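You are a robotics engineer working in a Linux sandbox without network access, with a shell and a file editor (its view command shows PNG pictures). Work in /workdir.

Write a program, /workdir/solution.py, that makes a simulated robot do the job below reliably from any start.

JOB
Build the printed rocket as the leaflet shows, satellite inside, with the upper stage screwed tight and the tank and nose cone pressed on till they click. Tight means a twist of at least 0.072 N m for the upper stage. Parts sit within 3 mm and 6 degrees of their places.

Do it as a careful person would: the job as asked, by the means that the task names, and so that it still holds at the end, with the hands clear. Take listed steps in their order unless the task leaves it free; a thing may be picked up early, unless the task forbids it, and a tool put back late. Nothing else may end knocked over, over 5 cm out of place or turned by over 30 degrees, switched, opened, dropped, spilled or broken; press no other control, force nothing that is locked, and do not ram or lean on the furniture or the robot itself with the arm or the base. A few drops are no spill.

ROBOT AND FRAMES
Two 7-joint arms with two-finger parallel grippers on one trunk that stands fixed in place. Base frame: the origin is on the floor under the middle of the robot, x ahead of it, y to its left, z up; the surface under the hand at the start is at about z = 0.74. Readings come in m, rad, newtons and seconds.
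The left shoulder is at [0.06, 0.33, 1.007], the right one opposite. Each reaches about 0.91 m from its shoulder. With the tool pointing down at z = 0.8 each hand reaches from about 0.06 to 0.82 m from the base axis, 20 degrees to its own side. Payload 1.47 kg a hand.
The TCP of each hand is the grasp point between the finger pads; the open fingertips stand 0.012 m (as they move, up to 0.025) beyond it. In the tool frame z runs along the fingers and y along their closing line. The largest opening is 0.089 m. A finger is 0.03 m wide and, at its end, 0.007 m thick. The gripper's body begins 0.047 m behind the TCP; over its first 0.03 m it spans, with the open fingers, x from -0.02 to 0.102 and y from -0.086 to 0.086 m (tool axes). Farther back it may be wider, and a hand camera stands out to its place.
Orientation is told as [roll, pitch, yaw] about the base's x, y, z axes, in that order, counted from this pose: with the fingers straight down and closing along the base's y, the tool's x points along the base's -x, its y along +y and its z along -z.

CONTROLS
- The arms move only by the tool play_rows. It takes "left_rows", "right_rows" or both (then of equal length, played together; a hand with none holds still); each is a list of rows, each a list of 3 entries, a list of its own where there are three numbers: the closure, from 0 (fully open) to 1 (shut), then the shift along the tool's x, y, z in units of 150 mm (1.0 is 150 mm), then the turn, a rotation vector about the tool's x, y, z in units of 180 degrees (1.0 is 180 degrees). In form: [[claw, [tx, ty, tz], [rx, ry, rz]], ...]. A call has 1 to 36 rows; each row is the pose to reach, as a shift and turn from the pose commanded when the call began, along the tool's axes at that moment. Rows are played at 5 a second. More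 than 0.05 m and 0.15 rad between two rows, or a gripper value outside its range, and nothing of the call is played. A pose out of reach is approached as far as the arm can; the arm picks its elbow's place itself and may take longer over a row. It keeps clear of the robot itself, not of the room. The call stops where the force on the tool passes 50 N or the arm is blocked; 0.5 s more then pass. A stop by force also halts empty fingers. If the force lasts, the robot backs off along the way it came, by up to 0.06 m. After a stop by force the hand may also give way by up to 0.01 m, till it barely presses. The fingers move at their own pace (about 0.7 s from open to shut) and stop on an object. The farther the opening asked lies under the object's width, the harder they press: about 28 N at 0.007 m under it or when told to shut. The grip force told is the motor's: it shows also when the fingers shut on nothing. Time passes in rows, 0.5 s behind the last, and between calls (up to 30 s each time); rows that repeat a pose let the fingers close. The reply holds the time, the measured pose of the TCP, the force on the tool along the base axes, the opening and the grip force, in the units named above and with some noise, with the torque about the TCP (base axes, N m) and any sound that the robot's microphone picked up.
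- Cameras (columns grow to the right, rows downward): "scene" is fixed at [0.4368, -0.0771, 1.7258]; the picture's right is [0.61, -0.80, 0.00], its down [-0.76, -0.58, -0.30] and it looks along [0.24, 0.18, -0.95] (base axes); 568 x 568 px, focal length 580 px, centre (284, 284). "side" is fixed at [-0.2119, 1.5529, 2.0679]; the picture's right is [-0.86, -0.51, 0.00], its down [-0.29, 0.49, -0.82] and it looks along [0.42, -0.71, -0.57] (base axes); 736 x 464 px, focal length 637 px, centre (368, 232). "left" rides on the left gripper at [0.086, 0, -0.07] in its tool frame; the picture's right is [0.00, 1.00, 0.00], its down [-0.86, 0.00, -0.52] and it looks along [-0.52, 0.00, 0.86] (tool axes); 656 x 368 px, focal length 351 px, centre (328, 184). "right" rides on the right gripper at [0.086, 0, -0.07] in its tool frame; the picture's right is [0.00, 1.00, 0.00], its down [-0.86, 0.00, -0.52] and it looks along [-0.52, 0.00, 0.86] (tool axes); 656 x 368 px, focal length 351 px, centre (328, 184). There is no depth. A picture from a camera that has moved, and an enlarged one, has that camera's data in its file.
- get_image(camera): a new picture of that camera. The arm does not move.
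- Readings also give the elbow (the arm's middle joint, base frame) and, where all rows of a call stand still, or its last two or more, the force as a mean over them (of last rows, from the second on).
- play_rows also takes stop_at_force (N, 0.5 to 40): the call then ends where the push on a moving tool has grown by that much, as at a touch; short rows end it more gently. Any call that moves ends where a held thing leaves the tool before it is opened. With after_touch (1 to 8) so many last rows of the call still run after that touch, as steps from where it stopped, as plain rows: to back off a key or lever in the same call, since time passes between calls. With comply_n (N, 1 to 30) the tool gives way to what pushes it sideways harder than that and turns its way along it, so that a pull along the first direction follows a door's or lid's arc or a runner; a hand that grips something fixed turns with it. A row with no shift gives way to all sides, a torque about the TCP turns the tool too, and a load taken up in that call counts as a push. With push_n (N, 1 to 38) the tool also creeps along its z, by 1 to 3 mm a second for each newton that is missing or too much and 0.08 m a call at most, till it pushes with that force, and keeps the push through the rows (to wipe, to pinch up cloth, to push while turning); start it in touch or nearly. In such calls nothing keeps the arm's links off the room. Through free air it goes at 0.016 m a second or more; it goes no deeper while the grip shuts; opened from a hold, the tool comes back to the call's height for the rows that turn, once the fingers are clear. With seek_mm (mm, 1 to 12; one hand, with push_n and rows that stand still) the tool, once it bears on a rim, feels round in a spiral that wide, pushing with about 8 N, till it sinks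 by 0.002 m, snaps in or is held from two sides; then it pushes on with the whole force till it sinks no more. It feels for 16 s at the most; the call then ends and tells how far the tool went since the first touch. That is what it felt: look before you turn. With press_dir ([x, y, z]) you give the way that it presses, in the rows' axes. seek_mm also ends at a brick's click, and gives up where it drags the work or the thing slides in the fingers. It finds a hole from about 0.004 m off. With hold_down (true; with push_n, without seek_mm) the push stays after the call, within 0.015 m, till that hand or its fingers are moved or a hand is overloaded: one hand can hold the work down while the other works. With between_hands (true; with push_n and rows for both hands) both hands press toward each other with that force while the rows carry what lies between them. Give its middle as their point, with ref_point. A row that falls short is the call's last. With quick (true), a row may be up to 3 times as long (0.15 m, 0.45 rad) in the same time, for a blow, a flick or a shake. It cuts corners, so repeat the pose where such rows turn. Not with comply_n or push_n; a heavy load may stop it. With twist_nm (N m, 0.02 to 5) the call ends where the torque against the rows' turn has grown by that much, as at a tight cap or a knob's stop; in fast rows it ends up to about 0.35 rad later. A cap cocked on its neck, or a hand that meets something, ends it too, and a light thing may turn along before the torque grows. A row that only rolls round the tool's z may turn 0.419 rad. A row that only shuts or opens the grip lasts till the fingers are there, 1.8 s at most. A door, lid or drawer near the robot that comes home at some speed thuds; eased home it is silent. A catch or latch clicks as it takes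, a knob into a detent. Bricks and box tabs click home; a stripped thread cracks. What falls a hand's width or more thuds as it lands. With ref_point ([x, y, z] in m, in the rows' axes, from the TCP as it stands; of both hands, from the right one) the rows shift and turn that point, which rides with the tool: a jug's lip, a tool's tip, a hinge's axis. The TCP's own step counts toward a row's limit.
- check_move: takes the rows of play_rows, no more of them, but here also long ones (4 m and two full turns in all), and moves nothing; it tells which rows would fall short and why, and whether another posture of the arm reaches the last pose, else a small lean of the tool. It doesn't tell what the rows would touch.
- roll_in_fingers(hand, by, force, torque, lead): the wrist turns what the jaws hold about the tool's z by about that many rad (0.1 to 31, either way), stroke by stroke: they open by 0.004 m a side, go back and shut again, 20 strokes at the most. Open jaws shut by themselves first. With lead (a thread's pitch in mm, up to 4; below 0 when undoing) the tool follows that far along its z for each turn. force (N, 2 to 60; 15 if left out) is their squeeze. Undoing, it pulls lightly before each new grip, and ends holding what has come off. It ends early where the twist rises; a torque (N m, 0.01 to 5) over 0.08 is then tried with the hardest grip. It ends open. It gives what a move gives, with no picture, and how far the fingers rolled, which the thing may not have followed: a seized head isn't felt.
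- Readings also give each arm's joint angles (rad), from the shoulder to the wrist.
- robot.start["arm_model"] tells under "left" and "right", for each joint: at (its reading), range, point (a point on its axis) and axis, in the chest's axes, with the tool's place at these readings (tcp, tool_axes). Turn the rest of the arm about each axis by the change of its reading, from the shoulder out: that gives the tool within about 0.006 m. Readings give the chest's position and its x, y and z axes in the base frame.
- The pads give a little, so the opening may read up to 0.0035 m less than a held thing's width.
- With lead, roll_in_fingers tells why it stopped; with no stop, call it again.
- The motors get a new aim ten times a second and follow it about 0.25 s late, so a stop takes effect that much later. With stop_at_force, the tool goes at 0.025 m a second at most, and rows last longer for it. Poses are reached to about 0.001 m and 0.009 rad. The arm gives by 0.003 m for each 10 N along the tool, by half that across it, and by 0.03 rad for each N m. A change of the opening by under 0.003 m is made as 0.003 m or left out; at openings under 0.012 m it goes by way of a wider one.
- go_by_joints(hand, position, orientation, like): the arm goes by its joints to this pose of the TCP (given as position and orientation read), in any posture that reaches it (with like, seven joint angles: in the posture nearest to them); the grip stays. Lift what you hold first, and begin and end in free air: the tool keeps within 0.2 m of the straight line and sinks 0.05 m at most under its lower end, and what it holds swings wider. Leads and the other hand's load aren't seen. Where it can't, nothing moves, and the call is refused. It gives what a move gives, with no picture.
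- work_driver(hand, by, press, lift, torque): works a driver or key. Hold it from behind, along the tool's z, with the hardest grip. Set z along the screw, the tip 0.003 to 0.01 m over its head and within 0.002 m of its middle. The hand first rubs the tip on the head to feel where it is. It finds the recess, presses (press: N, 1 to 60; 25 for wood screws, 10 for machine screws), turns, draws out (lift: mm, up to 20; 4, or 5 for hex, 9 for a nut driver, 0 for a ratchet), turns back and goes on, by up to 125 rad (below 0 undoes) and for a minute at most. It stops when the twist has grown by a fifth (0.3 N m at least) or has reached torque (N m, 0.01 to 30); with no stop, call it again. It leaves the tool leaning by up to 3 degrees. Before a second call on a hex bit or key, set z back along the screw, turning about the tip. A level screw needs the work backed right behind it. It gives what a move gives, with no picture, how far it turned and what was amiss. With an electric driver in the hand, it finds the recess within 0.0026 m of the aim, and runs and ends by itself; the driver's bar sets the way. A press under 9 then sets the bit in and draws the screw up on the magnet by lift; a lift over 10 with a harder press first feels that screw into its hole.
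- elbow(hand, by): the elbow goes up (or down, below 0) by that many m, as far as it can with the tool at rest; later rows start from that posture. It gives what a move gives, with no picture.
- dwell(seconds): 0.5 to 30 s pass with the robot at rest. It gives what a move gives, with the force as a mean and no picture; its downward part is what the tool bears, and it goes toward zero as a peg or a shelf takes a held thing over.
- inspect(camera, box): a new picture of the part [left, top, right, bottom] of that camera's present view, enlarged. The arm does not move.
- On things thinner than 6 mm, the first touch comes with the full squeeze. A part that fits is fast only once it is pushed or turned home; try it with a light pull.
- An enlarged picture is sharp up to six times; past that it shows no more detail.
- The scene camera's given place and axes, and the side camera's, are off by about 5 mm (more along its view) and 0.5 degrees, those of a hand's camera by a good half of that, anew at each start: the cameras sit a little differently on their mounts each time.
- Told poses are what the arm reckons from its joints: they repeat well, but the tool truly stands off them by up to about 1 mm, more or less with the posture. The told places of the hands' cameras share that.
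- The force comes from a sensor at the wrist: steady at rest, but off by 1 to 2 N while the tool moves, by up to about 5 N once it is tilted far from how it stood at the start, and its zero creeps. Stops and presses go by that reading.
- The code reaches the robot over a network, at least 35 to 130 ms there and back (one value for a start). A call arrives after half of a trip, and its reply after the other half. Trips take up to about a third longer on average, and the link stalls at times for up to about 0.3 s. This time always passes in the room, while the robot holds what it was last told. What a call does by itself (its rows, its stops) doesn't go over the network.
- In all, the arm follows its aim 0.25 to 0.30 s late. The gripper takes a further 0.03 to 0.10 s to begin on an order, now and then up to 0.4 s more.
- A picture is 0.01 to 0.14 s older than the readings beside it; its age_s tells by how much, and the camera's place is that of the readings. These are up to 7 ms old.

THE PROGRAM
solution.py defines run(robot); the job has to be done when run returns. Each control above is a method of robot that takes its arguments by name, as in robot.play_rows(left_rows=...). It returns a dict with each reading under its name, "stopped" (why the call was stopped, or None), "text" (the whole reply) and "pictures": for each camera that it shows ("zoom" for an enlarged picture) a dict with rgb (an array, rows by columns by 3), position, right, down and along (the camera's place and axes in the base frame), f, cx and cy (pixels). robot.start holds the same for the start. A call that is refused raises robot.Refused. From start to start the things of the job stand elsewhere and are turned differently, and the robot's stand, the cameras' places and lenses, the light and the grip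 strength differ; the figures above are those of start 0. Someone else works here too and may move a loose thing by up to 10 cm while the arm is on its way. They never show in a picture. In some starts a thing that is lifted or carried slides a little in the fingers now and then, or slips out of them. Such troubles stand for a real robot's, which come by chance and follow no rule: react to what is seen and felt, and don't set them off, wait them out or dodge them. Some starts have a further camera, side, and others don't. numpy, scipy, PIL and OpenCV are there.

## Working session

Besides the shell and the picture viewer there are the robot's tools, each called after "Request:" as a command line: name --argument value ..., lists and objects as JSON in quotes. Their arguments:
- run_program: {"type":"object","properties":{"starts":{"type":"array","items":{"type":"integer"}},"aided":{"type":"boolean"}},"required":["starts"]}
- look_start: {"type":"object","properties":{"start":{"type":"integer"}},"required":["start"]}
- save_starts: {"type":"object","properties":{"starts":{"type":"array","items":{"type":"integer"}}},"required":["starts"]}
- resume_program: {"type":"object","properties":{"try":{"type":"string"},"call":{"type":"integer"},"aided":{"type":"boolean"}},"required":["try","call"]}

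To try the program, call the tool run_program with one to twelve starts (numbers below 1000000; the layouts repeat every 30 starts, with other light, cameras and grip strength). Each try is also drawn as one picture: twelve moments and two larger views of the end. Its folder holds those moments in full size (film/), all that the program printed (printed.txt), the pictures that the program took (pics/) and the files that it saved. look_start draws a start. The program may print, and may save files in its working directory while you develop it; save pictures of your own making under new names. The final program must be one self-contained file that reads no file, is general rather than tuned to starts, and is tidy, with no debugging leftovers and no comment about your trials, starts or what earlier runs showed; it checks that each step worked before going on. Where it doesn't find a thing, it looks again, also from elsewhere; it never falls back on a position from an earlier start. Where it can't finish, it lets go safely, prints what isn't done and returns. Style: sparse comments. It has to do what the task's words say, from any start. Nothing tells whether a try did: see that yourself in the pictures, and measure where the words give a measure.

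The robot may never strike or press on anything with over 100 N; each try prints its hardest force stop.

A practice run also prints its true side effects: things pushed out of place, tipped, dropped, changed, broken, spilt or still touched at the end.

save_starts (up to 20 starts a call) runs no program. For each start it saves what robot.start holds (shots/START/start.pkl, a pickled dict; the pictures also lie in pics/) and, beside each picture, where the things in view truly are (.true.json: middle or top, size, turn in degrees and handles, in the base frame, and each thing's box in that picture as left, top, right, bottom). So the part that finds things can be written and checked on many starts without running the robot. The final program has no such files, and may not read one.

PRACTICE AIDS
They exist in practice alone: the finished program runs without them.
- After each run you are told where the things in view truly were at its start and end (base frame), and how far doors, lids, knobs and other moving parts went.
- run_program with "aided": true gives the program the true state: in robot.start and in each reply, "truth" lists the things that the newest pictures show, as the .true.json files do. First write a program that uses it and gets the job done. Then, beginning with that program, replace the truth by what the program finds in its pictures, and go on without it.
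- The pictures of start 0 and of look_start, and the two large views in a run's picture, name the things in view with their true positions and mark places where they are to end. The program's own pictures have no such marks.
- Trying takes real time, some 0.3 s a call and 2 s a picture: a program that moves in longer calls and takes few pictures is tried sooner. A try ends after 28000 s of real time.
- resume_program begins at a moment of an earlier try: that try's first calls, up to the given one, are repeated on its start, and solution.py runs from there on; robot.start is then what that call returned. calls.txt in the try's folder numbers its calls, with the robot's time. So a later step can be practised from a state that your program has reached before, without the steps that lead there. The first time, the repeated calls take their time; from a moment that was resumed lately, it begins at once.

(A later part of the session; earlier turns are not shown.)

```bash
cd /workdir && cp -r src src_bak6 && cat src/s0_head.py src/s4_arm.py src/s5_plan.py
```

```text
"""Builds the printed rocket: fins, tank, boosters, collar, upper stage, satellite, nose cone.

Parts are found by fitting their edge models to the pictures. The stand is drawn to where
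both hands reach it from above, and a part that lies is set upright by passing it from hand
to hand. Each part is measured in the fingers, felt into its place and checked there.
"""
from collections import namedtuple
from functools import cached_property, lru_cache
from heapq import heappop, heappush
from itertools import chain, islice, product

import cv2
import numpy as np
from scipy.optimize import least_squares
from scipy.spatial import ConvexHull, cKDTree
from scipy.spatial.transform import Rotation

MM, DEG = 1e-3, np.pi / 180
EX, EY, EZ = np.eye(3)
TABLE = 0.74
# ---------------------------------------------------------------- arms

DOWN = pose(axes=np.diag([-1.0, 1.0, -1.0]))
OPEN = 0.0888


class Setback(Exception):
    """A step did not work out; the robot is fit to go on."""


def fingertip(width):
    """How far the fingertips stand beyond the TCP; they swing forward as they close."""
    return np.sqrt(0.055 ** 2 - (width / 2 - 0.009) ** 2) - 0.030


@lru_cache(None)
def gripper(width_mm):
    """Boxes (x0, x1, y0, y1, z0, z1 in mm) around the hand, those of the fingers first."""
    half, tip = width_mm / 2, fingertip(width_mm * MM) / MM
    finger = [(16, half, half + 7, tip - 40, tip), (9, half, half + 14, tip - 42, tip - 9),
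              (14, half, half + 19, -55, tip - 40), (7, half, half + 32, -75, tip - 49),
              (7, half, 54 + 0.39 * width_mm, -75, tip - 60)]
    return [(-x, x, *sorted((s * y0, s * y1)), z0, z1) for x, y0, y1, z0, z1 in finger for s in (1, -1)] + [
        (-28, 28, -53, 53, -100, -47), (-39, 39, -53, 53, -200, -85),
        (30, 114, -13, 13, -130, -67), (-59, -30, -18, 18, -121, -83)]


@lru_cache(None)
def finger_mesh(width_mm):
    return Mesh(*[block(*box) for box in gripper(width_mm)[:6]])


@lru_cache(None)
def gripper_points(width_mm):
    grids = [product(*[np.linspace(a, b, int((b - a) / 9) + 2) for a, b in np.reshape(box, (3, 2))])
             for box in gripper(width_mm)]
    return np.array([point for grid in grids for point in grid]) * MM


class Chain:
    """One arm's kinematics, from the model that the robot tells."""

    def __init__(self, model, chest):
        self.at, self.limits = np.array(model['at']), np.array(model['range'])
        self.points = apply(chest, model['point'])
        self.axes = np.array([unit(a) for a in model['axis']]) @ chest[:3, :3].T
        self.tool = chest @ frame(model['tcp'], model['tool_axes'])
        self.shoulder = self.points[0]
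        self.side = np.sign(self.shoulder[1])

    def forward(self, q):
        """The tool's pose, and each joint's place and axis."""
        R, t = np.eye(3), np.zeros(3)
        points, axes = np.empty((7, 3)), np.empty((7, 3))
        for i, step in enumerate(rot(self.axes * (q - self.at)[:, None])):
            points[i], axes[i] = R @ self.points[i] + t, R @ self.axes[i]
            R = R @ step
            t = points[i] - R @ self.points[i]
        return pose(t, R) @ self.tool, points, axes

    def solve(self, T, seed):
        """Joint angles for a pose, with the third joint left as in the seed; None if out of range."""
        q, free = np.array(seed, float), [0, 1, 3, 4, 5, 6]
        for _ in range(25):
            now, points, axes = self.forward(q)
            error = np.r_[T[:3, 3] - now[:3, 3], 0.3 * rotvec(T[:3, :3] @ now[:3, :3].T)]
            if np.abs(error).max() < 2e-4:
                q = wrap(q)
                margin = min((q - self.limits[:, 0]).min(), (self.limits[:, 1] - q).min())
                return q if margin > 0.1 and q[3] > 0.6 else None
            J = np.c_[np.cross(axes, now[:3, 3] - points), 0.3 * axes][free].T
            step = J.T @ np.linalg.solve(J @ J.T + 1e-4 * np.eye(6), error)
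            q[free] += step / max(1.0, np.abs(step).max() / 0.6)
        return None

    def postures(self, T):
        """Elbow-up postures that reach a pose, the plainest first."""
        wrist = apply(T, (0, 0, -0.247)) - self.shoulder
        if not 0.18 < norm(wrist) < 0.73:
            return
        for swivel in (0.0, -0.6, 0.6, -1.1, 1.1):
            seed = np.array([-self.side * bearing(wrist), 0.5, swivel, 1.6, 0, 1.1, 0])
            seed[6] = -self.side * bearing(self.forward(seed)[0][:3, :3].T @ T[:3, 0])
            q = self.solve(T, seed)
            if q is not None:
                yield q

    def reaches(self, *poses):
        """A posture for the first pose from which the others are a short move away, or None."""
        for q in self.postures(poses[0]):
            rest = [self.solve(T, q) for T in poses[1:]]
            if all(other is not None and np.abs(other - q).max() < 1.0 for other in rest):
                return q
        return None


class Arm:
    def __init__(self, robot, readings, name):
        self.robot, self.readings, self.name = robot, readings, name
        self.chain = Chain(readings['arm_model'][name], frame(readings['chest position'], readings['chest axes']))
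        self.aim, self.claw = self.T, 0.0
        self.lens = View(robot.start['pictures'][name])
        self.mount = inv(self.T) @ self.lens.T
        self.correction, self.calibrated = np.eye(4), False
        self.load, self.grasp, self.grip_width = None, None, 0.0
        self.parked, self.clicked = False, False

    def reading(self, what):
        return np.array(self.readings[f'{self.name}_{what}'], float)

    @property
    def T(self):
        axes = Rotation.from_euler('xyz', self.reading('orientation')).as_matrix()
        return pose(self.reading('position'), axes) @ DOWN

    @property
    def joints(self):
        return self.reading('joint angles')

    @property
    def width(self):
        return float(np.clip(self.reading('width'), 0, OPEN))

    @property
    def holding(self):
        return self.load is not None and self.width > max(0.45 * self.grip_width, (1 - self.claw) * OPEN + 1.5 * MM)

    @property
    def held(self):
        """The load as a thing in the room. `grasp` is the tool's pose in the load's frame."""
        return Thing(self.load, self.T @ inv(self.grasp))

    def call(self, control, **arguments):
        try:
            reply = getattr(self.robot, control)(**arguments)
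        except self.robot.Refused as refusal:
            raise Setback(f'{control} was refused: {refusal}') from refusal
        self.readings.update({k: v for k, v in reply.items() if k.startswith(('left_', 'right_'))})
        self.clicked |= any(sound in str(reply.get('heard')) for sound in ('snap', 'click'))
        return reply

    def arrived(self, reply, target):
        """Keeps track of the commanded pose, from which rows are counted, and of the load."""
        self.parked = False
        miss = to_twist(inv(target) @ self.T)
        self.aim = self.T if reply['stopped'] or norm(miss[:3]) > 3 * MM else target @ from_twist(miss / 2)
        if self.load and not self.holding:
            kind, self.load = self.load, None
            raise Setback(f'the {kind.name} slipped out of the fingers')
        return reply

    def follow(self, poses, **options):
        """Moves the tool through poses, one a row."""
        twists = [to_twist(inv(self.aim) @ T) for T in poses]
        rows = [[self.claw, list(twist[:3] / 0.15), list(twist[3:] / np.pi)] for twist in twists]
        return self.arrived(self.call('play_rows', **{f'{self.name}_rows': rows}, **options), poses[-1])

    def glide(self, target, step=0.03, rest=0, **options):
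        """Moves the tool in a straight line, `step` metres a row."""
        twist = to_twist(inv(self.aim) @ target)
        count = int(min(36 - rest, max(norm(twist[:3]) / step, norm(twist[3:]) / 0.12) + 0.999)) or 1
        shares = [*np.arange(1, count + 1) / count, *[1] * rest]
        return self.follow([self.aim @ from_twist(twist * share) for share in shares], **options)

    def rise(self, height, **options):
        return self.glide(shift(z=height) @ self.aim, **options)

    def swing_to(self, q, splits=2):
        """Goes by the joints to a posture, in shorter legs where the robot refuses the whole way."""
        target = self.chain.forward(q)[0]
        orientation = Rotation.from_matrix((target @ DOWN)[:3, :3]).as_euler('xyz')
        try:
            reply = self.call('go_by_joints', hand=self.name, position=list(target[:3, 3]),
                              orientation=list(orientation), like=list(q))
        except Setback:
            if not splits:
                raise
            reply = self.swing_to((self.joints + q) / 2, splits - 1)
            return reply if reply['stopped'] else self.swing_to(q, splits - 1)
        return self.arrived(reply, target)

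    def set_width(self, width):
        self.claw = float(np.clip(1 - width / OPEN, 0, 1))
        return self.call('play_rows', **{f'{self.name}_rows': [[self.claw, [0, 0, 0], [0, 0, 0]]]})

    def look(self, point=None, radius=0.0):
        """A picture from the hand's camera, enlarged around a point if one is given."""
        if point is None:
            picture = self.call('get_image', camera=self.name)['pictures'][self.name]
        else:
            self.lens.T = self.T @ self.mount @ self.correction
            picture = self.call('inspect', camera=self.name, box=self.lens.window(point, radius))['pictures']['zoom']
        return View(picture, self.correction, [(finger_mesh(round(self.width / MM)), self.T)])
# ---------------------------------------------------------------- planning

WALL = -0.61


def floor_level(things, points):
    """The height of the table, tray floor or stand's foot under points."""
    level = np.full(np.shape(points)[:-1], TABLE)
    for thing in things:
        if thing.kind in (TRAY, STAND):
            local = np.abs(apply(inv(thing.T), points)[..., :2])
            on = (local < (0.12, 0.11)).all(axis=-1) if thing.kind is TRAY else norm(local) < 0.065
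            level = np.where(on, TABLE + (TRAY_FLOOR if thing.kind is TRAY else 11 * MM), level)
    return level


class Space:
    """What a hand has to keep clear of: things, the floor, the leaflet leaning back behind the trays, the wall."""

    def __init__(self, things, back, extra=(), slack=0.0):
        self.things, self.back, self.extra, self.slack = things, back, extra, slack
        self.points = np.concatenate([[(9, 9, 9)], *[apply(t.T, t.mesh.points) for t in things], *extra])
        self.tree = cKDTree(self.points)

    def above_floor(self, points):
        return (points[:, 2] - floor_level(self.things, points)).min()

    def inside(self, points):
        leaflet = (self.back - points[:, 0]) * np.cos(28 * DEG) + (points[:, 2] - TABLE) * np.sin(28 * DEG)
        return min(leaflet.min(), points[:, 1].min() - WALL)

    def box_gap(self, T, boxes):
        local = apply(inv(T), self.points[norm(self.points - apply(T, (0, 0, -0.06))) < 0.16])[:, None]
        outside = np.maximum(np.maximum(boxes[..., 0] - local, local - boxes[..., 1]), 0)
        return np.sqrt((outside ** 2).sum(axis=2).min(initial=1.0)) - self.slack

    def hand_gaps(self, T, width):
        """The hand's distance from the nearest obstacle and from the floor."""
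        boxes = np.reshape(gripper(round(width / MM)), (-1, 3, 2)) * MM
        corners = apply(T, boxes[:, range(3), list(product((0, 1), repeat=3))].reshape(-1, 3))
        return min(self.box_gap(T, boxes), self.inside(corners)), self.above_floor(corners)

    def jaw_gap(self, T, width):
        """The distance from what the pads sweep as they close to a width, so that they catch nothing else."""
        return self.box_gap(T, np.array([[(-0.016, 0.016), (-width / 2 - 0.004, width / 2 + 0.004), (-0.04, fingertip(width))]]))

    def load_gap(self, mesh, T):
        points = apply(T, mesh.points[::3])
        return min(self.tree.query(points, distance_upper_bound=0.05)[0].min(),
                   self.above_floor(points), self.inside(points))

    def gap(self, arm, q, width):
        """The least clearance of arm, hand and load in a posture."""
        T, joints, _ = arm.chain.forward(q)
        limb = np.r_[np.linspace(joints[3], joints[5], 8), np.linspace(joints[5], joints[6], 4)]
        gaps = [self.tree.query(limb)[0].min(), self.above_floor(limb), self.inside(limb)]
        gaps = [min(gaps) - 0.065, *self.hand_gaps(T, width)]
        return min(gaps + [self.load_gap(arm.load.mesh, T @ inv(arm.grasp))] if arm.load else gaps)


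def raised(chain, q, z):
    """The posture with the tool lifted to a height, drawn in toward the shoulder where it has to be."""
    T = chain.forward(q)[0]
    if T[2, 3] > z - 5 * MM:
        return q
    inward = unit((chain.shoulder - T[:3, 3]) * (1, 1, 0))
    for draw in np.arange(0, 0.15, 0.02):
        lifted = chain.solve(pose(inward * draw + EZ * (z - T[2, 3])) @ T, q)
        if lifted is not None and np.abs(lifted - q).max() < 1.5:
            return lifted
    return q


def route(arm, goal, space, margin=12 * MM):
    """Postures that lead to a goal posture over the lowest clear path, or None."""
    start, width = arm.joints, arm.width
    ends = [(arm.chain.forward(q)[0][:3, 3], space.gap(arm, q, width)) for q in (start, goal)]

    def clear(q):
        here = arm.chain.forward(q)[0][:3, 3]
        needed = min(margin, *[gap - 0.3 * abs(gap) + 0.1 * norm((here - place)[:2]) for place, gap in ends])
        return space.gap(arm, q, width) >= needed

    low = min(place[2] for place, _ in ends)
    for lift in (0, 0.02, 0.04, 0.06, 0.09, 0.12, 0.16, 0.2, 0.25):
        path = [start, raised(arm.chain, start, low + lift), raised(arm.chain, goal, low + lift), goal]
        legs = [(a, b) for a, b in zip(path, path[1:]) if a is not b]
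        if all(clear(q) for a, b in legs for q in np.linspace(a, b, int(norm((b - a)[:6]) * 30 + abs(b - a)[6] * 7) + 3)[1:-1]):
            return [b for _, b in legs]
    return None


Grasp = namedtuple('Grasp', 'cost G hold opening')


@lru_cache(None)
def grasp_poses(*holds):
    return [(hold, pose(np.array(hold.point) * MM) @ turn(EY, hold.slant * DEG) @ turn(EZ, spin * DEG) @ DOWN
             @ turn(EY, pitch * DEG) @ shift(aside * MM, 0, hold.depth * MM - fingertip(hold.width * MM)))
            for hold in holds for spin, pitch, aside in product(hold.spins, hold.pitches, hold.asides)]


def drag_poses(thing, astride):
    """Ways to set the fingertips on top of a low thing: shut, or astride a round one, which then cannot roll."""
    flat, width = thing.kind in (FIN, COLLAR), 0.7 * thing.kind.holds[0].width * astride
    if astride if flat else abs(thing.T[2, 2]) > 0.5:
        return
    top = apply(thing.T, thing.mesh.middle * (flat, flat, 1))
    top[2] = apply(thing.T, thing.mesh.vertices)[:, 2].max() - 0.2 * width * MM
    for spin, pitch in product(range(0, 360, 180 if astride else 30), (0, -17, 17, -34, 34)):
        T = pose(top) @ turn(EZ, bearing(thing.T[:3, 2]) + spin * DEG) @ DOWN @ turn(EY, pitch * DEG)
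        yield Hold(None, 0, width, (), ()), inv(thing.T) @ T @ shift(14 * MM * np.sign(pitch), 0, -fingertip(width * MM))


def grasps(arm, thing, poses, space, down=-EZ):
    """Grasps of a thing that have room for the hand and point about `down`, the most convenient first."""
    options = []
    for hold, G in poses:
        T = thing.T @ G
        tilt = angle_between(T[:3, 2], down)
        for spare in (14 * MM, 7 * MM) if tilt < 36 * DEG and space.jaw_gap(T, hold.width * MM) > 1.2 * MM else ():
            opening = min(hold.width * MM + spare, OPEN)
            gap, height = space.hand_gaps(T, opening)
            if gap > 1.2 * MM and height > -1.5 * MM:
                gap = min(gap, *[space.hand_gaps(T @ shift(z=-back), opening)[0] for back in (0.02, 0.045)])
                outward = unit((T[:3, 3] - arm.chain.shoulder)[:2])
                cost = (tilt / (12 * DEG) + 8 * MM / (gap + 0.1 * MM) + 4 * MM / spare
                        + 0.4 * apart(T, arm.T)[1] + 2 * ramp(-T[:2, 0] @ outward, 0.7, 1))
                if gap > 1.2 * MM:
                    options.append(Grasp(cost, G, hold, opening))
    return sorted(options, key=lambda grasp: grasp.cost)


def choose_grasp(arm, thing, poses, space, usable, down=-EZ):
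    """A grasp that is usable for what follows, and the posture from which the hand comes in; or None."""
    whole, alone = Space([*space.things, thing], space.back, space.extra), Space([thing], 9)
    for grasp in grasps(arm, thing, poses, space, down)[:60]:
        T = thing.T @ grasp.G
        hovers = (T @ shift(z=-back) for back in np.arange(0.04, 0.11, 0.01))
        hover = next((H for H in hovers if min(*whole.hand_gaps(H, grasp.opening), alone.hand_gaps(H, 0)[0]) > 12 * MM), None)
        q = None if hover is None else arm.chain.reaches(hover, T, shift(z=0.025) @ T)
        if q is not None and whole.gap(arm, q, grasp.opening) > 8 * MM and usable(arm, grasp.G, grasp.hold.width * MM):
            return grasp, q
    return None


def slides(arms, thing, space, cell=5 * MM):
    """Ways for a thing to slide to where the fingers have room round it, the easiest first; each is a list of shifts."""
    corners = apply(thing.T, thing.mesh.vertices)
    low, z = corners[:, 2].min(), space.points[:, 2]
    near = (z > low + 2 * MM) & (z < max(corners[:, 2].max(), low + 15 * MM)) & (norm(space.points - thing.middle) < 0.18)
    sides = ConvexHull(corners[:, :2]).equations
    outside = space.points[near, :2] @ sides[:, :2].T + sides[:, 2]
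    up = max((rest[2, :3] for rest in thing.kind.rests), key=lambda up: up @ thing.T[2, :3])
    settled = swing(thing.T[:3, :3] @ up, EZ) @ thing.T
    ways_to_grip = grasp_poses(*thing.kind.holds, *thing.kind.passes, *thing.kind.makeshifts)

    @lru_cache(None)
    def gap(i, j):
        return (outside - sides[:, :2] @ (i, j) * cell).max(axis=1).min(initial=1)

    def roomy(point):
        moved = Thing(thing.kind, set_on(np.r_[point[:2], floor_level(space.things, point)], thing.mesh, settled))
        tools = [(moved.T @ grasp.G, grasp.opening) for grasp in grasps(arms[0], moved, ways_to_grip, space)[:8]]
        return any(T[2, 2] < -0.95 and space.hand_gaps(T, opening)[0] > 4 * MM
                   and any(arm.chain.reaches(T) is not None for arm in arms) for T, opening in tools)

    queue, reached = [(0, [(0, 0)])], {(0, 0)}
    while queue:
        cost, way = heappop(queue)
        i, j = way[-1]
        if len(way) > 2 and (i + j) % 2 == 0 and gap(i, j) > 2 * MM and roomy(thing.middle + (i * cell, j * cell, 0)):
            yield [shift(i * cell, j * cell) for i, j in way[1:]]
        for step in product((i - 1, i, i + 1), (j - 1, j, j + 1)) if len(way) < 12 else ():
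            if step not in reached and gap(*step) > min(gap(i, j), 1.5 * MM) - 0.5 * MM:
                reached.add(step)
                heappush(queue, (cost + np.hypot(step[0] - i, step[1] - j) + 2 * (gap(*step) < 3 * MM), way + [step]))
```

```bash
cd /workdir && cat src/s2_parts.py src/s6_job.py
```

```text
# ---------------------------------------------------------------- the kit

def slotted(*angles):
    """Cross-section of a 48 mm body with T-slots."""
    outline, gap, span = [], np.arcsin(2.35 / 24), 2 * np.pi / len(angles)
    slot = np.array([18.9 - 2.35j, 18.9 - 4.35j, 15 - 4.35j, 15 + 4.35j, 18.9 + 4.35j, 18.9 + 2.35j])
    arc = 24 * np.exp(1j * np.linspace(gap, span - gap, 40 // len(angles)))
    for angle in angles:
        outline.extend(np.r_[slot, arc] * np.exp(1j * angle * DEG))
    return np.c_[np.real(outline), np.imag(outline)]


def rail(back, z0, z1):
    """The head of a T-rail, tapered at its lower end."""
    head = rectangle(back, back + 3.2, -4, 4)
    return loft((rectangle(back + 0.8, back + 2.4, -2.8, 2.8), z0), (head, z0 + 3), (head, z1))


def rounded(half_x, half_y, radius):
    arc = np.linspace(0, np.pi / 2, 6)
    return [(sx * (half_x - radius) + radius * np.cos(a), sy * (half_y - radius) + radius * np.sin(a))
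            for k, (sx, sy) in enumerate([(1, 1), (-1, 1), (-1, -1), (1, -1)]) for a in arc + k * np.pi / 2]


# A way to grip: a point of the part (mm) that lies `depth` behind the fingertips, the width there,
# the tool's spins about the part's z and pitches about the closing line (degrees), the opening to
# ask for (a hard grip would ride up a tapered part), a slant of it all about the part's y, and
# how far from the middle of the pads the point may lie.
Hold = namedtuple('Hold', 'point depth width spins pitches shut slant asides', defaults=(0, 0, (0,)))
ALL_ROUND, FROM_TOP, FROM_SIDE = range(0, 360, 10), (0, -8, 8, -16, 16, -26, 26), range(-70, -190, -11)


class Kind:
    """A sort of thing. `period` is the turn about its z after which it looks the same, 0 if round.

    It is mounted by its `holds`, handed over by its `passes` and got out of a corner by its `makeshifts`.
    """

    def __init__(self, name, mesh, colours, period, rests=(), holds=(), passes=(), makeshifts=()):
        self.name, self.mesh, self.colours, self.period = name, mesh, colours, period
        self.rests = [turn(EY, tilt * DEG) @ turn(EZ, spin * DEG) for tilt, spin in ((0, 0), *rests)]
        self.holds, self.passes, self.makeshifts = holds, passes, makeshifts


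STAND = Kind('stand', Mesh(
    lathe([(64.9, 0), (64.9, 11)], n=72, seams=(0,)), loft((slotted(45, 135, 225, 315), 27), (slotted(45, 135, 225, 315), 74)),
    loft((rectangle(-10, 10, -6, 6), 74), (rectangle(-10, 10, -6, 6), 84), (rectangle(-8.5, 8.5, -4.5, 4.5), 86))),
    ('black',), np.pi, holds=[Hold((0, 0, 60), 17, 48, (0, 90, 180, 270), FROM_TOP)])
FIN = Kind('fin', Mesh(
    Shell([np.array([(x, y, z) for x, z in [(1.6, 0), (47, 0), (47, 14.5), (19, 41), (9.7, 45), (1.6, 45)]]) for y in (2, -2)]),
    rail(0, 0, 45)),
    ('red',), 2 * np.pi, rests=[(90, 87), (90, -87), (-90, 0), (136.6, 0)],
    holds=[Hold((28.5, 0, 32), 10, 4, (0,), (0, 8, 16))],
    passes=[*[Hold(point, 2, width, (90, 270), (-90,), slant=slant + half_turn) for half_turn in (0, 180)
              for point, width, slant in [((23.5, 0, 4), 47, 0), ((23.5, 0, 13), 47, 0), ((23.5, 0, -5), 47, 0),
                                          ((4, 0, 22.5), 45, 90), ((-6, 0, 22.5), 45, 90), ((14.7, 0, 15.5), 43, -46.6)]],
            Hold((32, 0, 1), 12, 4, (0, 180), (90, -90)), Hold((30, 0, 10), 0, 4, (0, 180), (135, -135, 180)),
            Hold((8, 0, 10), 0, 8, (0, 180), (-90, -113, -137, -160, 90, 113, 137, 160))])
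BOOSTER = Kind('booster', Mesh(
    lathe([(10, 0), (10, 10), (10, 16), (10, 68), (7, 76), (2, 82)], n=24, stripes=(1, 2)),
    rail(-19.65, 36, 75), block(-18, -7, -2, 2, 36, 75)),
    ('white',), 2 * np.pi, rests=[(90, 108), (90, -108)],
    holds=[Hold((7, 0, 62), 12, 20, (0,), FROM_TOP)], passes=[Hold((0, 0, 18), 7, 20, ALL_ROUND, FROM_SIDE)],
    makeshifts=[Hold((0, 0, 18), 3, 20, ALL_ROUND, (-90,), asides=(0, 12, 22)),
                Hold((-4.8, 0, 55), 2.5, 29.7, (90, 270), (-90,), asides=(0, -10, 10, -22)),
                Hold((0, 0, 41), 3, 82, (90,), ALL_ROUND, slant=90, asides=(0, -11, 11))])
TANK = Kind('tank', Mesh(
    lathe([(24, 0), (24, 20)], seams=(1,)), loft((slotted(0, 180), 20), (slotted(0, 180), 60), seams=(0,)),
    lathe([(8, 60), (8, 81), (6.3, 83.9)], n=24)),
    ('orange',), np.pi, rests=[(90, 0)],
    holds=[Hold((0, 0, 44), 14, 48, ALL_ROUND, FROM_TOP)], passes=[Hold((0, 0, 20), 10, 48, ALL_ROUND, FROM_SIDE)])
COLLAR = Kind('collar', Mesh(
    lathe([(8.35, 0), (24, 0), (18.65, 12), (9.2, 12), (8.35, 11.2), (8.35, 0.1)], stripes=(0,))),
    ('black',), 0, rests=[(180, 0)],
    holds=[Hold((0, 0, 2), 1.4, 46, ALL_ROUND, FROM_TOP[:5], shut=40.5)], passes=[Hold((0, 0, 0), 6, 47, ALL_ROUND, (-180,))])
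UPPER = Kind('upper stage', Mesh(
    lathe([(19, 0), (19, 18), (19, 24.4), (19, 32), (15.4, 32), (15.4, 39.2), (14.6, 40), (9.2, 40), (8.35, 39.2),
           (8.35, 32)], stripes=(1, 2))),
    ('white', 'blue'), 0, rests=[(90, 0), (180, 0)],
    holds=[Hold((0, 0, 24), 10, 38, ALL_ROUND, (0,))], passes=[Hold((0, 0, 10), 8, 38, ALL_ROUND, FROM_SIDE)])
SATELLITE = Kind('satellite', Mesh(
    lathe([(7.9, 0), (7.9, 9.1), (7.9, 16.1), (7.9, 18.2), (5, 21.9), (0.3, 24)], n=24, stripes=(1, 2))),
    ('yellow', 'blue'), 0, rests=[(90, 0)],
    holds=[Hold((0, 0, 18), 5, 16, ALL_ROUND, FROM_TOP[:3])], passes=[Hold((0, 0, -7), 6, 16, ALL_ROUND, (-90,))],
    makeshifts=[Hold((0, 0, 9), 3, 16, ALL_ROUND, (-90,), asides=(0, -14, 14)),
                Hold((0, 0, 12), 4, 24, (90,), ALL_ROUND, slant=90, asides=(0, -12, 12))])
CONE = Kind('nose cone', Mesh(
    lathe([(15.9, 20), (15.9, 0.8), (16.7, 0), (19, 0), (19, 26), (17.3, 35.9), (13.5, 45), (6.8, 54.8), (0.85, 59)])),
    ('red',), 0, rests=[(90, 0), (101, 0), (112, 0)],
    holds=[Hold((0, 0, 20), 9, 38, ALL_ROUND, FROM_TOP)], passes=[Hold((0, 0, 12), 8, 38, ALL_ROUND, FROM_SIDE)])
TRAY = Kind('tray', Mesh(loft((rounded(117.5, 107.5, 9), 0), (rounded(117.5, 107.5, 9), 14), seams=(0,))), ('grey',), np.pi)
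SECTION_TRAY = Mesh(loft(*[(rounded(119.5 - wall, 109.5 - wall, 11 - wall), z)
                           for wall, z in ((0, 0), (0, 14), (3, 14), (3, 4))], seams=(0, 3)))
FIN_TRAY = Mesh(*SECTION_TRAY.shells,
                *[block(x, x + 3.2, y - 10, y + 10, 4, 12.5) for x in (-67.5, -59.7, 16.5, 24.3) for y in (-59, 31)],
                *[lathe([(13.5, 4), (13.5, 12), (10.5, 12), (10.5, 4.1)], 24, 80, y) for y in (-45, 45)])
KIT = {FIN: 4, TANK: 1, BOOSTER: 2, COLLAR: 1, UPPER: 1, SATELLITE: 1, CONE: 1}
TRAY_FLOOR = 4 * MM


class Thing:
    def __init__(self, kind, T, quality=0.0, mesh=None):
        self.kind, self.mesh, self.T, self.quality = kind, mesh or kind.mesh, T, quality
        self.examined = False

    @property
    def middle(self):
        return apply(self.T, self.mesh.middle)

    @property
    def tilt(self):
        return angle_between(self.T[:3, 2], EZ)


# One step of the leaflet: the part, its places on the stand, and the heights above its place (mm)
# at which it is clear of everything, at which it enters, and at which it rests until it is fastened.
Step = namedtuple('Step', 'kind seats clear entry rest')


def seats(angles, radius, height):
    return [turn(EZ, a * DEG) @ shift(radius * MM, 0, height * MM) for a in angles]


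STEPS = [
    *[Step(FIN, seats([a], 15.35, 28), 46, 46, 0) for a in (45, 135, 225, 315)],
    Step(TANK, seats((0, 180), 0, 74), 12, 12, 0.7),
    *[Step(BOOSTER, seats([a], 35, 58), 40, 40, 0) for a in (0, 180)],
    Step(COLLAR, seats(ALL_ROUND, 0, 134), 24, 24, 0),
    Step(UPPER, seats(ALL_ROUND, 0, 146), 12, 12, 6),
    Step(SATELLITE, seats(ALL_ROUND, 0, 178), 8, 8, 0),
    Step(CONE, seats(ALL_ROUND, 0, 178), 24, 8, 0.5)]


def hover_over(step):
    """Where a part waits before it goes in, seen from its seat."""
    return shift(x=6 * MM * (step.kind in (FIN, BOOSTER)), z=(step.clear + 10) * MM)
# ---------------------------------------------------------------- the workplace

SEARCH_ORDER = (TANK, CONE, FIN, SATELLITE, UPPER, BOOSTER, COLLAR)
LEANS = [turn((np.cos(a), np.sin(a), 0), tilt * DEG) for a in np.arange(12) * np.pi / 6 for tilt in (7, 11)]


def swivels(limit, step):
    return [turn(EZ, yaw * DEG) for yaw in range(-limit, limit + 1, step)]


def furnished(tray):
    """A tray with its walls and, in the left one, the sockets for fins and boosters."""
    T = upright(tray.T @ turn(EZ, np.pi * (tray.T[0, 0] < 0)))
    return Thing(TRAY, T, mesh=FIN_TRAY if T[1, 3] > 0 else SECTION_TRAY)


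class Workplace:
    """Knows what is where, and moves the hands among it."""

    def __init__(self, robot):
        readings = dict(robot.start)
        self.arms = [Arm(robot, readings, name) for name in ('left', 'right')]
        self.trays, self.loose, self.rocket, self.mounted = [], [], None, []
        self.back, self.site = 0.9, np.array([0.42, 0.0, TABLE])
        self.scene_offset, self.towed, self.stale, self.misses = np.zeros(3), np.zeros(3), True, 0

    def other(self, arm):
        return self.arms[arm is self.arms[0]]

    def nearer_arm(self, point):
        return self.arms[int(point[1] < 0)]

    @property
    def things(self):
        return self.loose + [self.rocket] if self.rocket else self.loose

    def space(self, arm, without=None):
        things, other = [t for t in self.trays + self.things if t is not without], self.other(arm)
        load = [apply(other.held.T, other.load.mesh.points)] if other.load and without is None else []
        return Space(things, self.back, [apply(other.T, gripper_points(round(other.width / MM))), *load])

    def around(self, thing):
        """The things that may hide a thing from a camera."""
        near = self.things + [arm.held for arm in self.arms if arm.load]
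        return [(t.mesh, t.T) for t in near if 1e-6 < norm(t.middle - thing.middle) < 0.25]

    def floor(self, point):
        return float(floor_level(self.trays + self.things, point))

    # ------------------------------------------------------------ moving about

    def travel(self, arm, goal):
        path = route(arm, goal, self.space(arm))
        if path is None and arm.T[2, 3] < 1.0:
            arm.rise(0.1, stop_at_force=9)
            path = route(arm, goal, self.space(arm))
        if path is None:
            raise Setback('found no clear way')
        for q in path:
            if np.abs(q - arm.joints).max() < 0.3 and abs(q[2] - arm.joints[2]) < 0.1:
                reply = arm.glide(arm.chain.forward(q)[0])
            else:
                reply = arm.swing_to(q)
            if reply['stopped']:
                raise Setback(f'stopped on the way: {reply["stopped"]}')

    def park(self, arm):
        if not arm.parked:
            side = arm.chain.side
            self.travel(arm, next(arm.chain.postures(shift(0.33, 0.45 * side, 1.03) @ turn(EZ, -1.2 * side) @ DOWN)))
            arm.parked = True

    def park_both(self):
        for arm in self.arms:
            self.park(arm)

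    def view_from_above(self, point, distance, avoid, pitches):
        """Brings an empty hand's camera over a point, from a side other than those to avoid; returns the arm."""
        arm = self.nearer_arm(point)
        arm = self.other(arm) if arm.load else arm
        self.park(self.other(arm))
        space, options = self.space(arm), []
        for yaw, pitch in product(range(0, 360, 30), pitches):
            T = turn(EZ, yaw * DEG) @ DOWN @ turn(EY, pitch * DEG)
            camera = T @ arm.mount
            T[:3, 3] = point - distance * camera[:3, 2] - camera[:3, 3]
            q = next(arm.chain.postures(T), None)
            if q is not None and all(apart(T, U)[1] > 1.0 for U in avoid):
                options.append((np.abs(q - arm.joints).max() + 3 * abs(q[2]) - pitch / 16, q))
        for _, q in sorted(options, key=lambda option: option[0]):
            if space.gap(arm, q, arm.width) > 0.03:
                self.travel(arm, q)
                return arm
        return None

    def views_of(self, point, distance, sides=2, pitches=(16, 0)):
        """Pictures of a point from several sides, each taken when it is asked for."""
        tried = []
        while len(tried) < sides and (arm := self.view_from_above(point, distance, tried, pitches)):
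            tried.append(arm.T)
            yield arm.look()

    # ------------------------------------------------------------ finding things

    def scene(self, whole=None, point=None, radius=0.0):
        """The scene camera's picture, or a part of the whole one, enlarged."""
        if whole is None:
            picture = self.arms[0].call('get_image', camera='scene')['pictures']['scene']
        else:
            box = whole.window(point, radius)
            picture = self.arms[0].call('inspect', camera='scene', box=box)['pictures']['zoom']
        return View({**picture, 'position': picture['position'] + self.scene_offset})

    def missing(self):
        placed = [kind for kind, _ in self.mounted] + [t.kind for t in self.loose] + [arm.load for arm in self.arms]
        return {kind: KIT[kind] - placed.count(kind) for kind in SEARCH_ORDER if KIT[kind] > placed.count(kind)}

    def gather(self, view, point, radius):
        """Adds the missing parts that a picture shows around a point."""
        area = point[0] - radius, min(point[0] + radius, self.back + 0.01), point[1] - radius, point[1] + radius
        self.loose += detect(view, self.missing(), area, self.floor, self.things)

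    def survey(self):
        """Finds everything anew in the scene camera, with the arms out of its way."""
        self.park_both()
        whole, area = self.scene(), (0.25, 0.9, -0.55, 0.55)
        self.trays = [furnished(tray) for tray in detect(whole, {TRAY: 2}, area, lambda point: TABLE)] or self.trays
        if self.rocket is None:
            self.rocket = next(iter(detect(whole, {STAND: 1}, area, lambda point: TABLE)), None)
        if self.trays and not self.mounted:
            xs = np.concatenate([apply(t.T, t.mesh.vertices)[:, 0] for t in self.trays])
            self.back = max(xs.max(), self.rocket.T[0, 3] + 0.065 if self.rocket else 0)
            self.site[0] = np.clip(xs.min() - 0.115, 0.39, 0.47)
        self.loose, self.stale = [], False
        tiles = [self.site + (x, y, 0) for x, y in product((-0.02, 0.24), (0, 0.24, -0.24, 0.46, -0.46))]
        for point in [tray.middle for tray in self.trays] + tiles:
            if self.missing() and whole.shows(whole.project(point), -50):
                self.gather(self.scene(whole, point, 0.18), point, 0.14)

    def search(self, kind):
        """Looks for the missing parts of a kind: with the scene camera, then with the hands' from two sides."""
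        if self.stale:
            self.survey()
        places = sorted((t.middle for t in self.trays), key=lambda p: -p[1] if kind in (FIN, BOOSTER) else p[1])
        for place in places + [self.site + (x, y, 0) for x, y in product((-0.06, 0.2), (0, 0.24, -0.24, 0.48, -0.48))]:
            views = self.views_of(place, 0.3)
            while kind in self.missing() and (view := next(views, None)):
                self.gather(view, place, 0.16)

    def refind(self, view, thing, reach, level=0.7, turns=(np.eye(4),)):
        """Brings a resting thing's pose up to date if a picture shows it near the known one."""
        others, floor = self.around(thing), TABLE if thing.kind is STAND else self.floor(thing.middle)
        righting = swing(thing.T[:3, 2], EZ) if thing.tilt < 4 * DEG else np.eye(4)
        poses = [turned_about(thing.middle, R @ righting, thing.T) for R in turns]
        if abs(apply(thing.T, thing.mesh.vertices)[:, 2].min() - floor) < 8 * MM:
            poses = [set_on(np.r_[thing.middle[:2], floor], thing.mesh, T) for T in poses]
        for _, T in match(view, thing.mesh, poses, reach, view.stain(thing.kind), others)[:2]:
            seen = settle(view, thing.kind, T, others, level, thing.mesh)
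            if seen.quality > 0.5:
                thing.T, thing.quality = seen.T, seen.quality
                return True
        return False

    def examine(self, thing):
        """Measures a part from three sides, however it has fallen."""
        views = list(self.views_of(thing.middle, 0.21, 3, (0,)))
        if views:
            neighbours = [t for t in self.loose if t is not thing] + [Thing(kind, self.rocket.T @ T) for kind, T in self.mounted]
            T, quality = pose_from_all_sides(views, thing, neighbours, self.around(thing))
            if quality > 0.45:
                thing.T, thing.quality, thing.examined = T, quality, True
                self.look_round(views[-1], thing)
                return
        self.lose(thing)
        for view in views[:1]:
            self.gather(view, thing.middle, 0.12)
        raise Setback(f'the {thing.kind.name} is no longer where it was')

    def look_round(self, view, thing):
        """Brings what stands near a thing up to date."""
        for near in self.loose:
            if near is not thing and not near.examined and norm(near.middle - thing.middle) < 0.1 and view.share_seen(near) > 0.8:
                self.refind(view, near, 12 * MM)
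        self.follow_trays(view, thing)

    def follow_trays(self, view, thing, shifts=()):
        """Refits the trays in view; the one under a thing may have slid along with it by one of some shifts."""
        for tray in self.trays:
            if view.share_seen(tray) > 0.25:
                others, under = self.around(tray), floor_level([tray], thing.middle) > TABLE
                poses = [fit(view, tray.mesh, step @ tray.T, (4, 4, 0.01, 0.01, 0.01, 0.7), others=others, reach=7 * MM)
                         for step in [np.eye(4), *(shifts if under else ())]]
                T = max(poses, key=lambda T: evidence(view, tray.mesh, T, others, 0.5 * MM))
                self.towed += (T - tray.T)[:3, 3] * bool(under and shifts)
                tray.T = T

    def lose(self, thing):
        self.loose = [t for t in self.loose if t is not thing]
        self.rocket = None if thing is self.rocket else self.rocket
```

```bash
cd /workdir && cat src/s7_hands.py
```

```text
# ---------------------------------------------------------------- taking hold

class Hands(Workplace):
    """Picks, passes and carries. `usable(arm, G, width)` tells whether a grasp will do for what follows."""

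    def room_for(self, thing):
        """The space round a thing; after a miss the fingers keep farther from its neighbours."""
        return Space([t for t in self.trays + self.things if t is not thing], self.back, slack=self.misses % 3 * 2.5 * MM)

    def plan_drag(self, arm, T, width, ways, space):
        """The first of a thing's ways that has room for the tool set on it at T, and could not tow a tray far; or None."""
        for way in ways:
            if (norm(self.towed + way[-1][:3, 3]) < 0.04 and all(space.hand_gaps(step @ T, width)[0] > 1.2 * MM for step in way)
                    and arm.chain.reaches(T, way[-1] @ T) is not None):
                return way
        return None

    def plan_pick(self, arm, thing, usable):
        """The arm, grasp and hovering posture for a thing; or None. Failing a good grasp, any will do, or a drag."""
        kind, space = thing.kind, self.room_for(thing)
        ways = lru_cache(None)(lambda: list(islice(slides(self.arms, thing, space), 12)))

        def passable(giver, G, width):
            return self.plan_pass(giver, kind, G, width, usable, slack=1 * MM) is not None

        def movable(arm, G, width):
            return self.plan_drag(arm, thing.T @ G, width, ways(), space) is not None

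        for poses, test in ((grasp_poses(*kind.holds), usable), (grasp_poses(*kind.passes), passable),
                            (grasp_poses(*kind.holds, *kind.passes, *kind.makeshifts), lambda *grasp: True),
                            *[(list(drag_poses(thing, astride)), movable) for astride in (True, False)]):
            for hand in (arm, self.other(arm)):
                if choice := choose_grasp(hand, thing, poses, space, test):
                    return hand, *choice
        return None

    def pick(self, thing, usable):
        """Grips a resting thing, after drawing it out of any corner, and lifts it clear; returns the arm."""
        arm, looked = self.nearer_arm(thing.middle), False
        for _ in range(12):
            plan = self.plan_pick(arm, thing, usable)
            if plan is None and (thing.examined or thing.kind is STAND):
                break
            if plan is None:
                self.examine(thing)
                continue
            arm, grasp, q = plan
            distance, angle = apart(arm.chain.forward(q)[0], arm.T)
            if not looked or distance > 11 * MM or angle > 15 * DEG:
                self.park(self.other(arm))
                arm.set_width(grasp.opening)
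                self.travel(arm, q)
                looked = self.look_closely(arm, thing)
            elif grasp.hold.point is None:
                self.drag(arm, thing, grasp)
                looked = False
            else:
                self.lose(thing)
                self.grip(arm, thing, grasp)
                return self.lift(arm)
        thing.examined = False
        raise Setback(f'found no way to take the {thing.kind.name}')

    def look_closely(self, arm, thing):
        """Measures a thing from the hovering pose; tells whether that did, or the hand went to look from elsewhere."""
        view, others = arm.look(), self.around(thing)
        if thing.examined:
            thing.T = fit(view, thing.mesh, thing.T, (1.5, 1.5, 0.7, 1, 1, 1), others=others)
            sure = agreement(view, thing.mesh, thing.T, others).mean() > 0.4
        else:
            sure = self.refind(view, thing, 30 * MM, 0.7 if arm.calibrated else 4.0)
            sure &= thing.kind is STAND or thing.quality > (0.55 if thing.tilt < 0.1 or thing.kind is not FIN else 0.68)
        if sure:
            self.look_round(view, thing)
        elif thing.kind is STAND:
            self.lose(thing)
            raise Setback('the stand is no longer where it was')
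        else:
            self.examine(thing)
        return sure

    def come_in(self, arm, target, force):
        """Moves along the fingers from the hovering pose, feeling for anything in the way; returns that pose."""
        hover = target @ shift(z=apply(inv(target), arm.T[:3, 3])[2])
        if apart(hover, arm.T)[0] > 2 * MM or apart(hover, arm.T)[1] > 2 * DEG:
            arm.glide(hover)
        arm.glide(target, step=force * MM, stop_at_force=force)
        return hover

    def drag(self, arm, thing, grasp):
        start, width, space = thing.T @ grasp.G, grasp.hold.width * MM, self.room_for(thing)
        way = self.plan_drag(arm, start, width, slides(self.arms, thing, space), space)
        arm.set_width(width)
        self.come_in(arm, start @ shift(z=10 * MM), 3)
        arm.follow([step @ arm.aim for step in way], push_n=5, press_dir=list(-arm.T[2, :3]))
        arm.glide(arm.T @ shift(z=-0.06))
        thing.T, thing.examined, view = way[-1] @ thing.T, False, arm.look()
        self.follow_trays(view, thing, way[::-2])
        if not self.refind(view, thing, 0.03, turns=swivels(30, 10)):
            self.examine(thing)

    def grip(self, arm, thing, grasp):
        target = thing.T @ grasp.G
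        if abs(arm.width - grasp.opening) > 3 * MM:
            arm.set_width(grasp.opening)
        hover = self.come_in(arm, target, 5)
        if apply(inv(target), arm.T[:3, 3])[2] > -3 * MM:
            arm.set_width(grasp.hold.shut * MM)
            if -min(4.5, 0.7 * grasp.hold.width) < arm.width / MM - grasp.hold.width < 1.5:
                off_centre = apply(inv(arm.T) @ thing.T, np.array(grasp.hold.point) * MM)[1]
                arm.load, arm.grip_width, self.misses = thing.kind, arm.width, 0
                arm.grasp = inv(thing.T) @ arm.T @ shift(y=off_centre)
                return
            arm.set_width(grasp.opening)
        arm.glide(hover)
        self.misses += 1
        raise Setback(f'missed the {thing.kind.name}')

    def lift(self, arm):
        held, space = arm.held, self.space(arm)
        height = next((h for h in np.arange(0.02, 0.09, 0.01) if space.load_gap(held.mesh, shift(z=h) @ held.T) > 12 * MM), 0.09)
        if arm.rise(height, step=5 * MM, stop_at_force=30 if held.kind is STAND else 8)['stopped']:
            self.release(arm)
            raise Setback(f'the {held.kind.name} is stuck')
        return arm

    def release(self, arm):
        arm.load = None
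        if arm.width < arm.grip_width + 8 * MM:
            arm.set_width(arm.grip_width + 12 * MM)
        arm.glide(arm.aim @ shift(z=-0.05))

    def measure_load(self, arm, view):
        """Finds how the load sits in the fingers, where it may have slid, swung or rolled."""
        held, pinch = arm.held, arm.T @ shift(z=fingertip(arm.width) - 5 * MM)
        others = self.around(held)

        def slid(xs, zs, pitches):
            return [pinch @ shift(x * MM, 0, z * MM) @ turn(EY, pitch * DEG) @ inv(pinch) @ held.T
                    for x, z, pitch in product(xs, zs, pitches)]

        def better(best, guesses, spread=(5, 0.5, 5, 1, 8, 3), reach=2.5 * MM, penalty=0.05):
            poses = [fit(view, held.mesh, guess, spread, pinch[:3, :3], others, reach) for guess in guesses]
            return max([best] + [(agreement(view, held.mesh, T, others).mean() - penalty, T) for T in poses],
                       key=lambda pair: pair[0])

        best = better((0, held.T), [held.T], (0.4, 0.4, 0.4, 0.5, 1, 1), 1.5 * MM, 0)
        best = better(best, slid((0, -3, 3), (0, 3.5), (0, -6, 6)))
        if best[0] < 0.6:
            best = better(best, slid((0, -7, 7), (0, 7, 12), (0, -14, 14, -28, 28)))
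        if held.kind in (TANK, BOOSTER):
            best = better(best, [best_spin(view, held.kind, T, others) for T in (best[1], held.T)])
        quality, T = best
        if quality < 0.4:
            raise Setback(f'cannot see how the {held.kind.name} sits in the fingers')
        if not held.kind.period:
            T = pose(T[:3, 3]) @ swing(held.T[:3, 2], T[:3, 2]) @ pose(axes=held.T[:3, :3])
        arm.grasp = inv(T) @ arm.T
        return quality

    # ------------------------------------------------------------ from hand to hand

    def plan_pass(self, giver, kind, G, width, usable, slack=0.0):
        """A posture in which a part held with grasp G points its top at the other hand, or None."""
        taker, side = self.other(giver), giver.chain.side
        room = Space(self.trays + self.things, self.back)
        half = angle_between(G[:3, 2], -EZ) / 2
        tool = max((turn(EX, -side * half) @ turn(EZ, a * DEG) @ DOWN for a in range(0, 360, 30)),
                   key=lambda T: 0.02 * T[0, 0] - side * (T @ inv(G))[1, 2])
        spots = [(0.16, 0, 0.14), (0.16, 0, 0.19), (0.11, 0, 0.26), (0, 0, 0.33)]
        for spot, lean in product(spots, (20, 0)):
            T = pose(self.site + spot) @ turn(EY, -lean * DEG) @ tool
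            thing, q = Thing(kind, T @ inv(G)), giver.chain.reaches(T, T @ shift(z=-0.05))
            if q is None or min(room.gap(giver, q, width), room.load_gap(kind.mesh, thing.T)) < 0.025:
                continue
            space = Space(room.things, self.back, [apply(T, gripper_points(round(width / MM)))], slack)
            if choose_grasp(taker, thing, grasp_poses(*kind.holds), space, usable, -thing.T[:3, 2]):
                return q
        return None

    def start_over(self, arm):
        kind = arm.load
        self.put_aside(arm)
        raise Setback(f'the {kind.name} has to be taken anew')

    def pass_over(self, giver, usable):
        """Lets the other hand take the load by its top; returns that arm."""
        taker, kind = self.other(giver), giver.load
        self.measure_load(giver, giver.look(giver.held.middle, 0.05))
        q = self.plan_pass(giver, kind, giver.grasp, giver.grip_width, usable)
        if q is None:
            self.start_over(giver)
        self.travel(giver, q)
        self.measure_load(giver, giver.look(giver.held.middle, 0.05))
        thing = giver.held
        for looks in range(4):
            choice = choose_grasp(taker, thing, grasp_poses(*kind.holds), self.space(taker, thing), usable, -thing.T[:3, 2])
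            if choice is None:
                self.park(taker)
                self.start_over(giver)
            grasp, q = choice
            distance, angle = apart(taker.chain.forward(q)[0], taker.T)
            if looks and distance < 15 * MM and angle < 15 * DEG:
                break
            taker.set_width(grasp.opening)
            self.travel(taker, q)
            view, fingers = taker.look(), [(finger_mesh(round(giver.width / MM)), giver.T)]
            thing.T = fit(view, kind.mesh, thing.T, (2, 2, 2, 2, 2, 4), others=fingers)
            if kind is TANK:
                thing.T = fit(view, kind.mesh, best_spin(view, kind, thing.T, fingers), (1, 1, 1, 1, 1, 4), others=fingers)
            giver.grasp = inv(thing.T) @ giver.T
        self.grip(taker, thing, grasp)
        self.release(giver)
        self.park(giver)
        return taker

    # ------------------------------------------------------------ carrying

    def reachable_places(self, arm, G, width, places, hover, space):
        """Those places where the hand has room, each with its cost and the posture that hovers over it."""
        for place in places:
            T = place @ G
            gap, height = space.hand_gaps(T, width + 12 * MM)
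            q = arm.chain.reaches(place @ hover @ G, T) if gap > 1 * MM and height > -1.5 * MM else None
            if q is not None:
                yield (np.abs(q - arm.joints).max() + 3 * abs(q[2]) + 3 * ramp(abs(q[6]), 2.2, 3) + 20 * MM / gap), place, q

    def carry(self, arm, places, hover):
        """Lets the load hover over the most convenient of several places; returns that place."""
        self.park(self.other(arm))
        options = list(self.reachable_places(arm, arm.grasp, arm.grip_width, places, hover, self.space(arm)))
        if not options:
            raise Setback(f'cannot reach a place for the {arm.load.name}')
        _, place, q = min(options, key=lambda option: option[0])
        self.travel(arm, q)
        return place

    def set_down(self, arm, points, yaws=range(0, 360, 30)):
        """Sets the load down on the first free one of several points.

        It is set upright if it is held so, else as it hangs; a fin that hangs on edge is leaned, to lie down.
        """
        kind, space = arm.load, self.space(arm)
        lean = turn(EX, 30 * DEG * (arm.grip_width < 0.01))
        rest = np.eye(4) if arm.grasp[2, 2] < -0.7 else lean @ DOWN @ inv(arm.grasp)
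        free = [p for p in points if space.tree.query(p + EZ * 0.015)[0] > kind.mesh.radius + 0.015]
        places = [set_on(p, kind.mesh, turn(EZ, yaw * DEG) @ rest) for p in free[:1] for yaw in yaws]
        places = [shift(z=max(0, -space.hand_gaps(T @ arm.grasp, arm.grip_width)[1])) @ T for T in places]
        place = self.carry(arm, places, pose(0.02 * rest[2, :3]))
        arm.glide(shift(z=-8 * MM) @ place @ arm.grasp, step=2 * MM, stop_at_force=8 if kind is STAND else 3)
        thing = arm.held
        self.release(arm)
        return thing

    def put_aside(self, arm):
        points = [self.site + (x, arm.chain.side * y, 0) for y, x in product((0.2, 0.28, 0.36), (0, -0.06))]
        thing = self.set_down(arm, points)
        if thing.kind is STAND:
            self.rocket = thing
        else:
            self.loose.append(thing)
```

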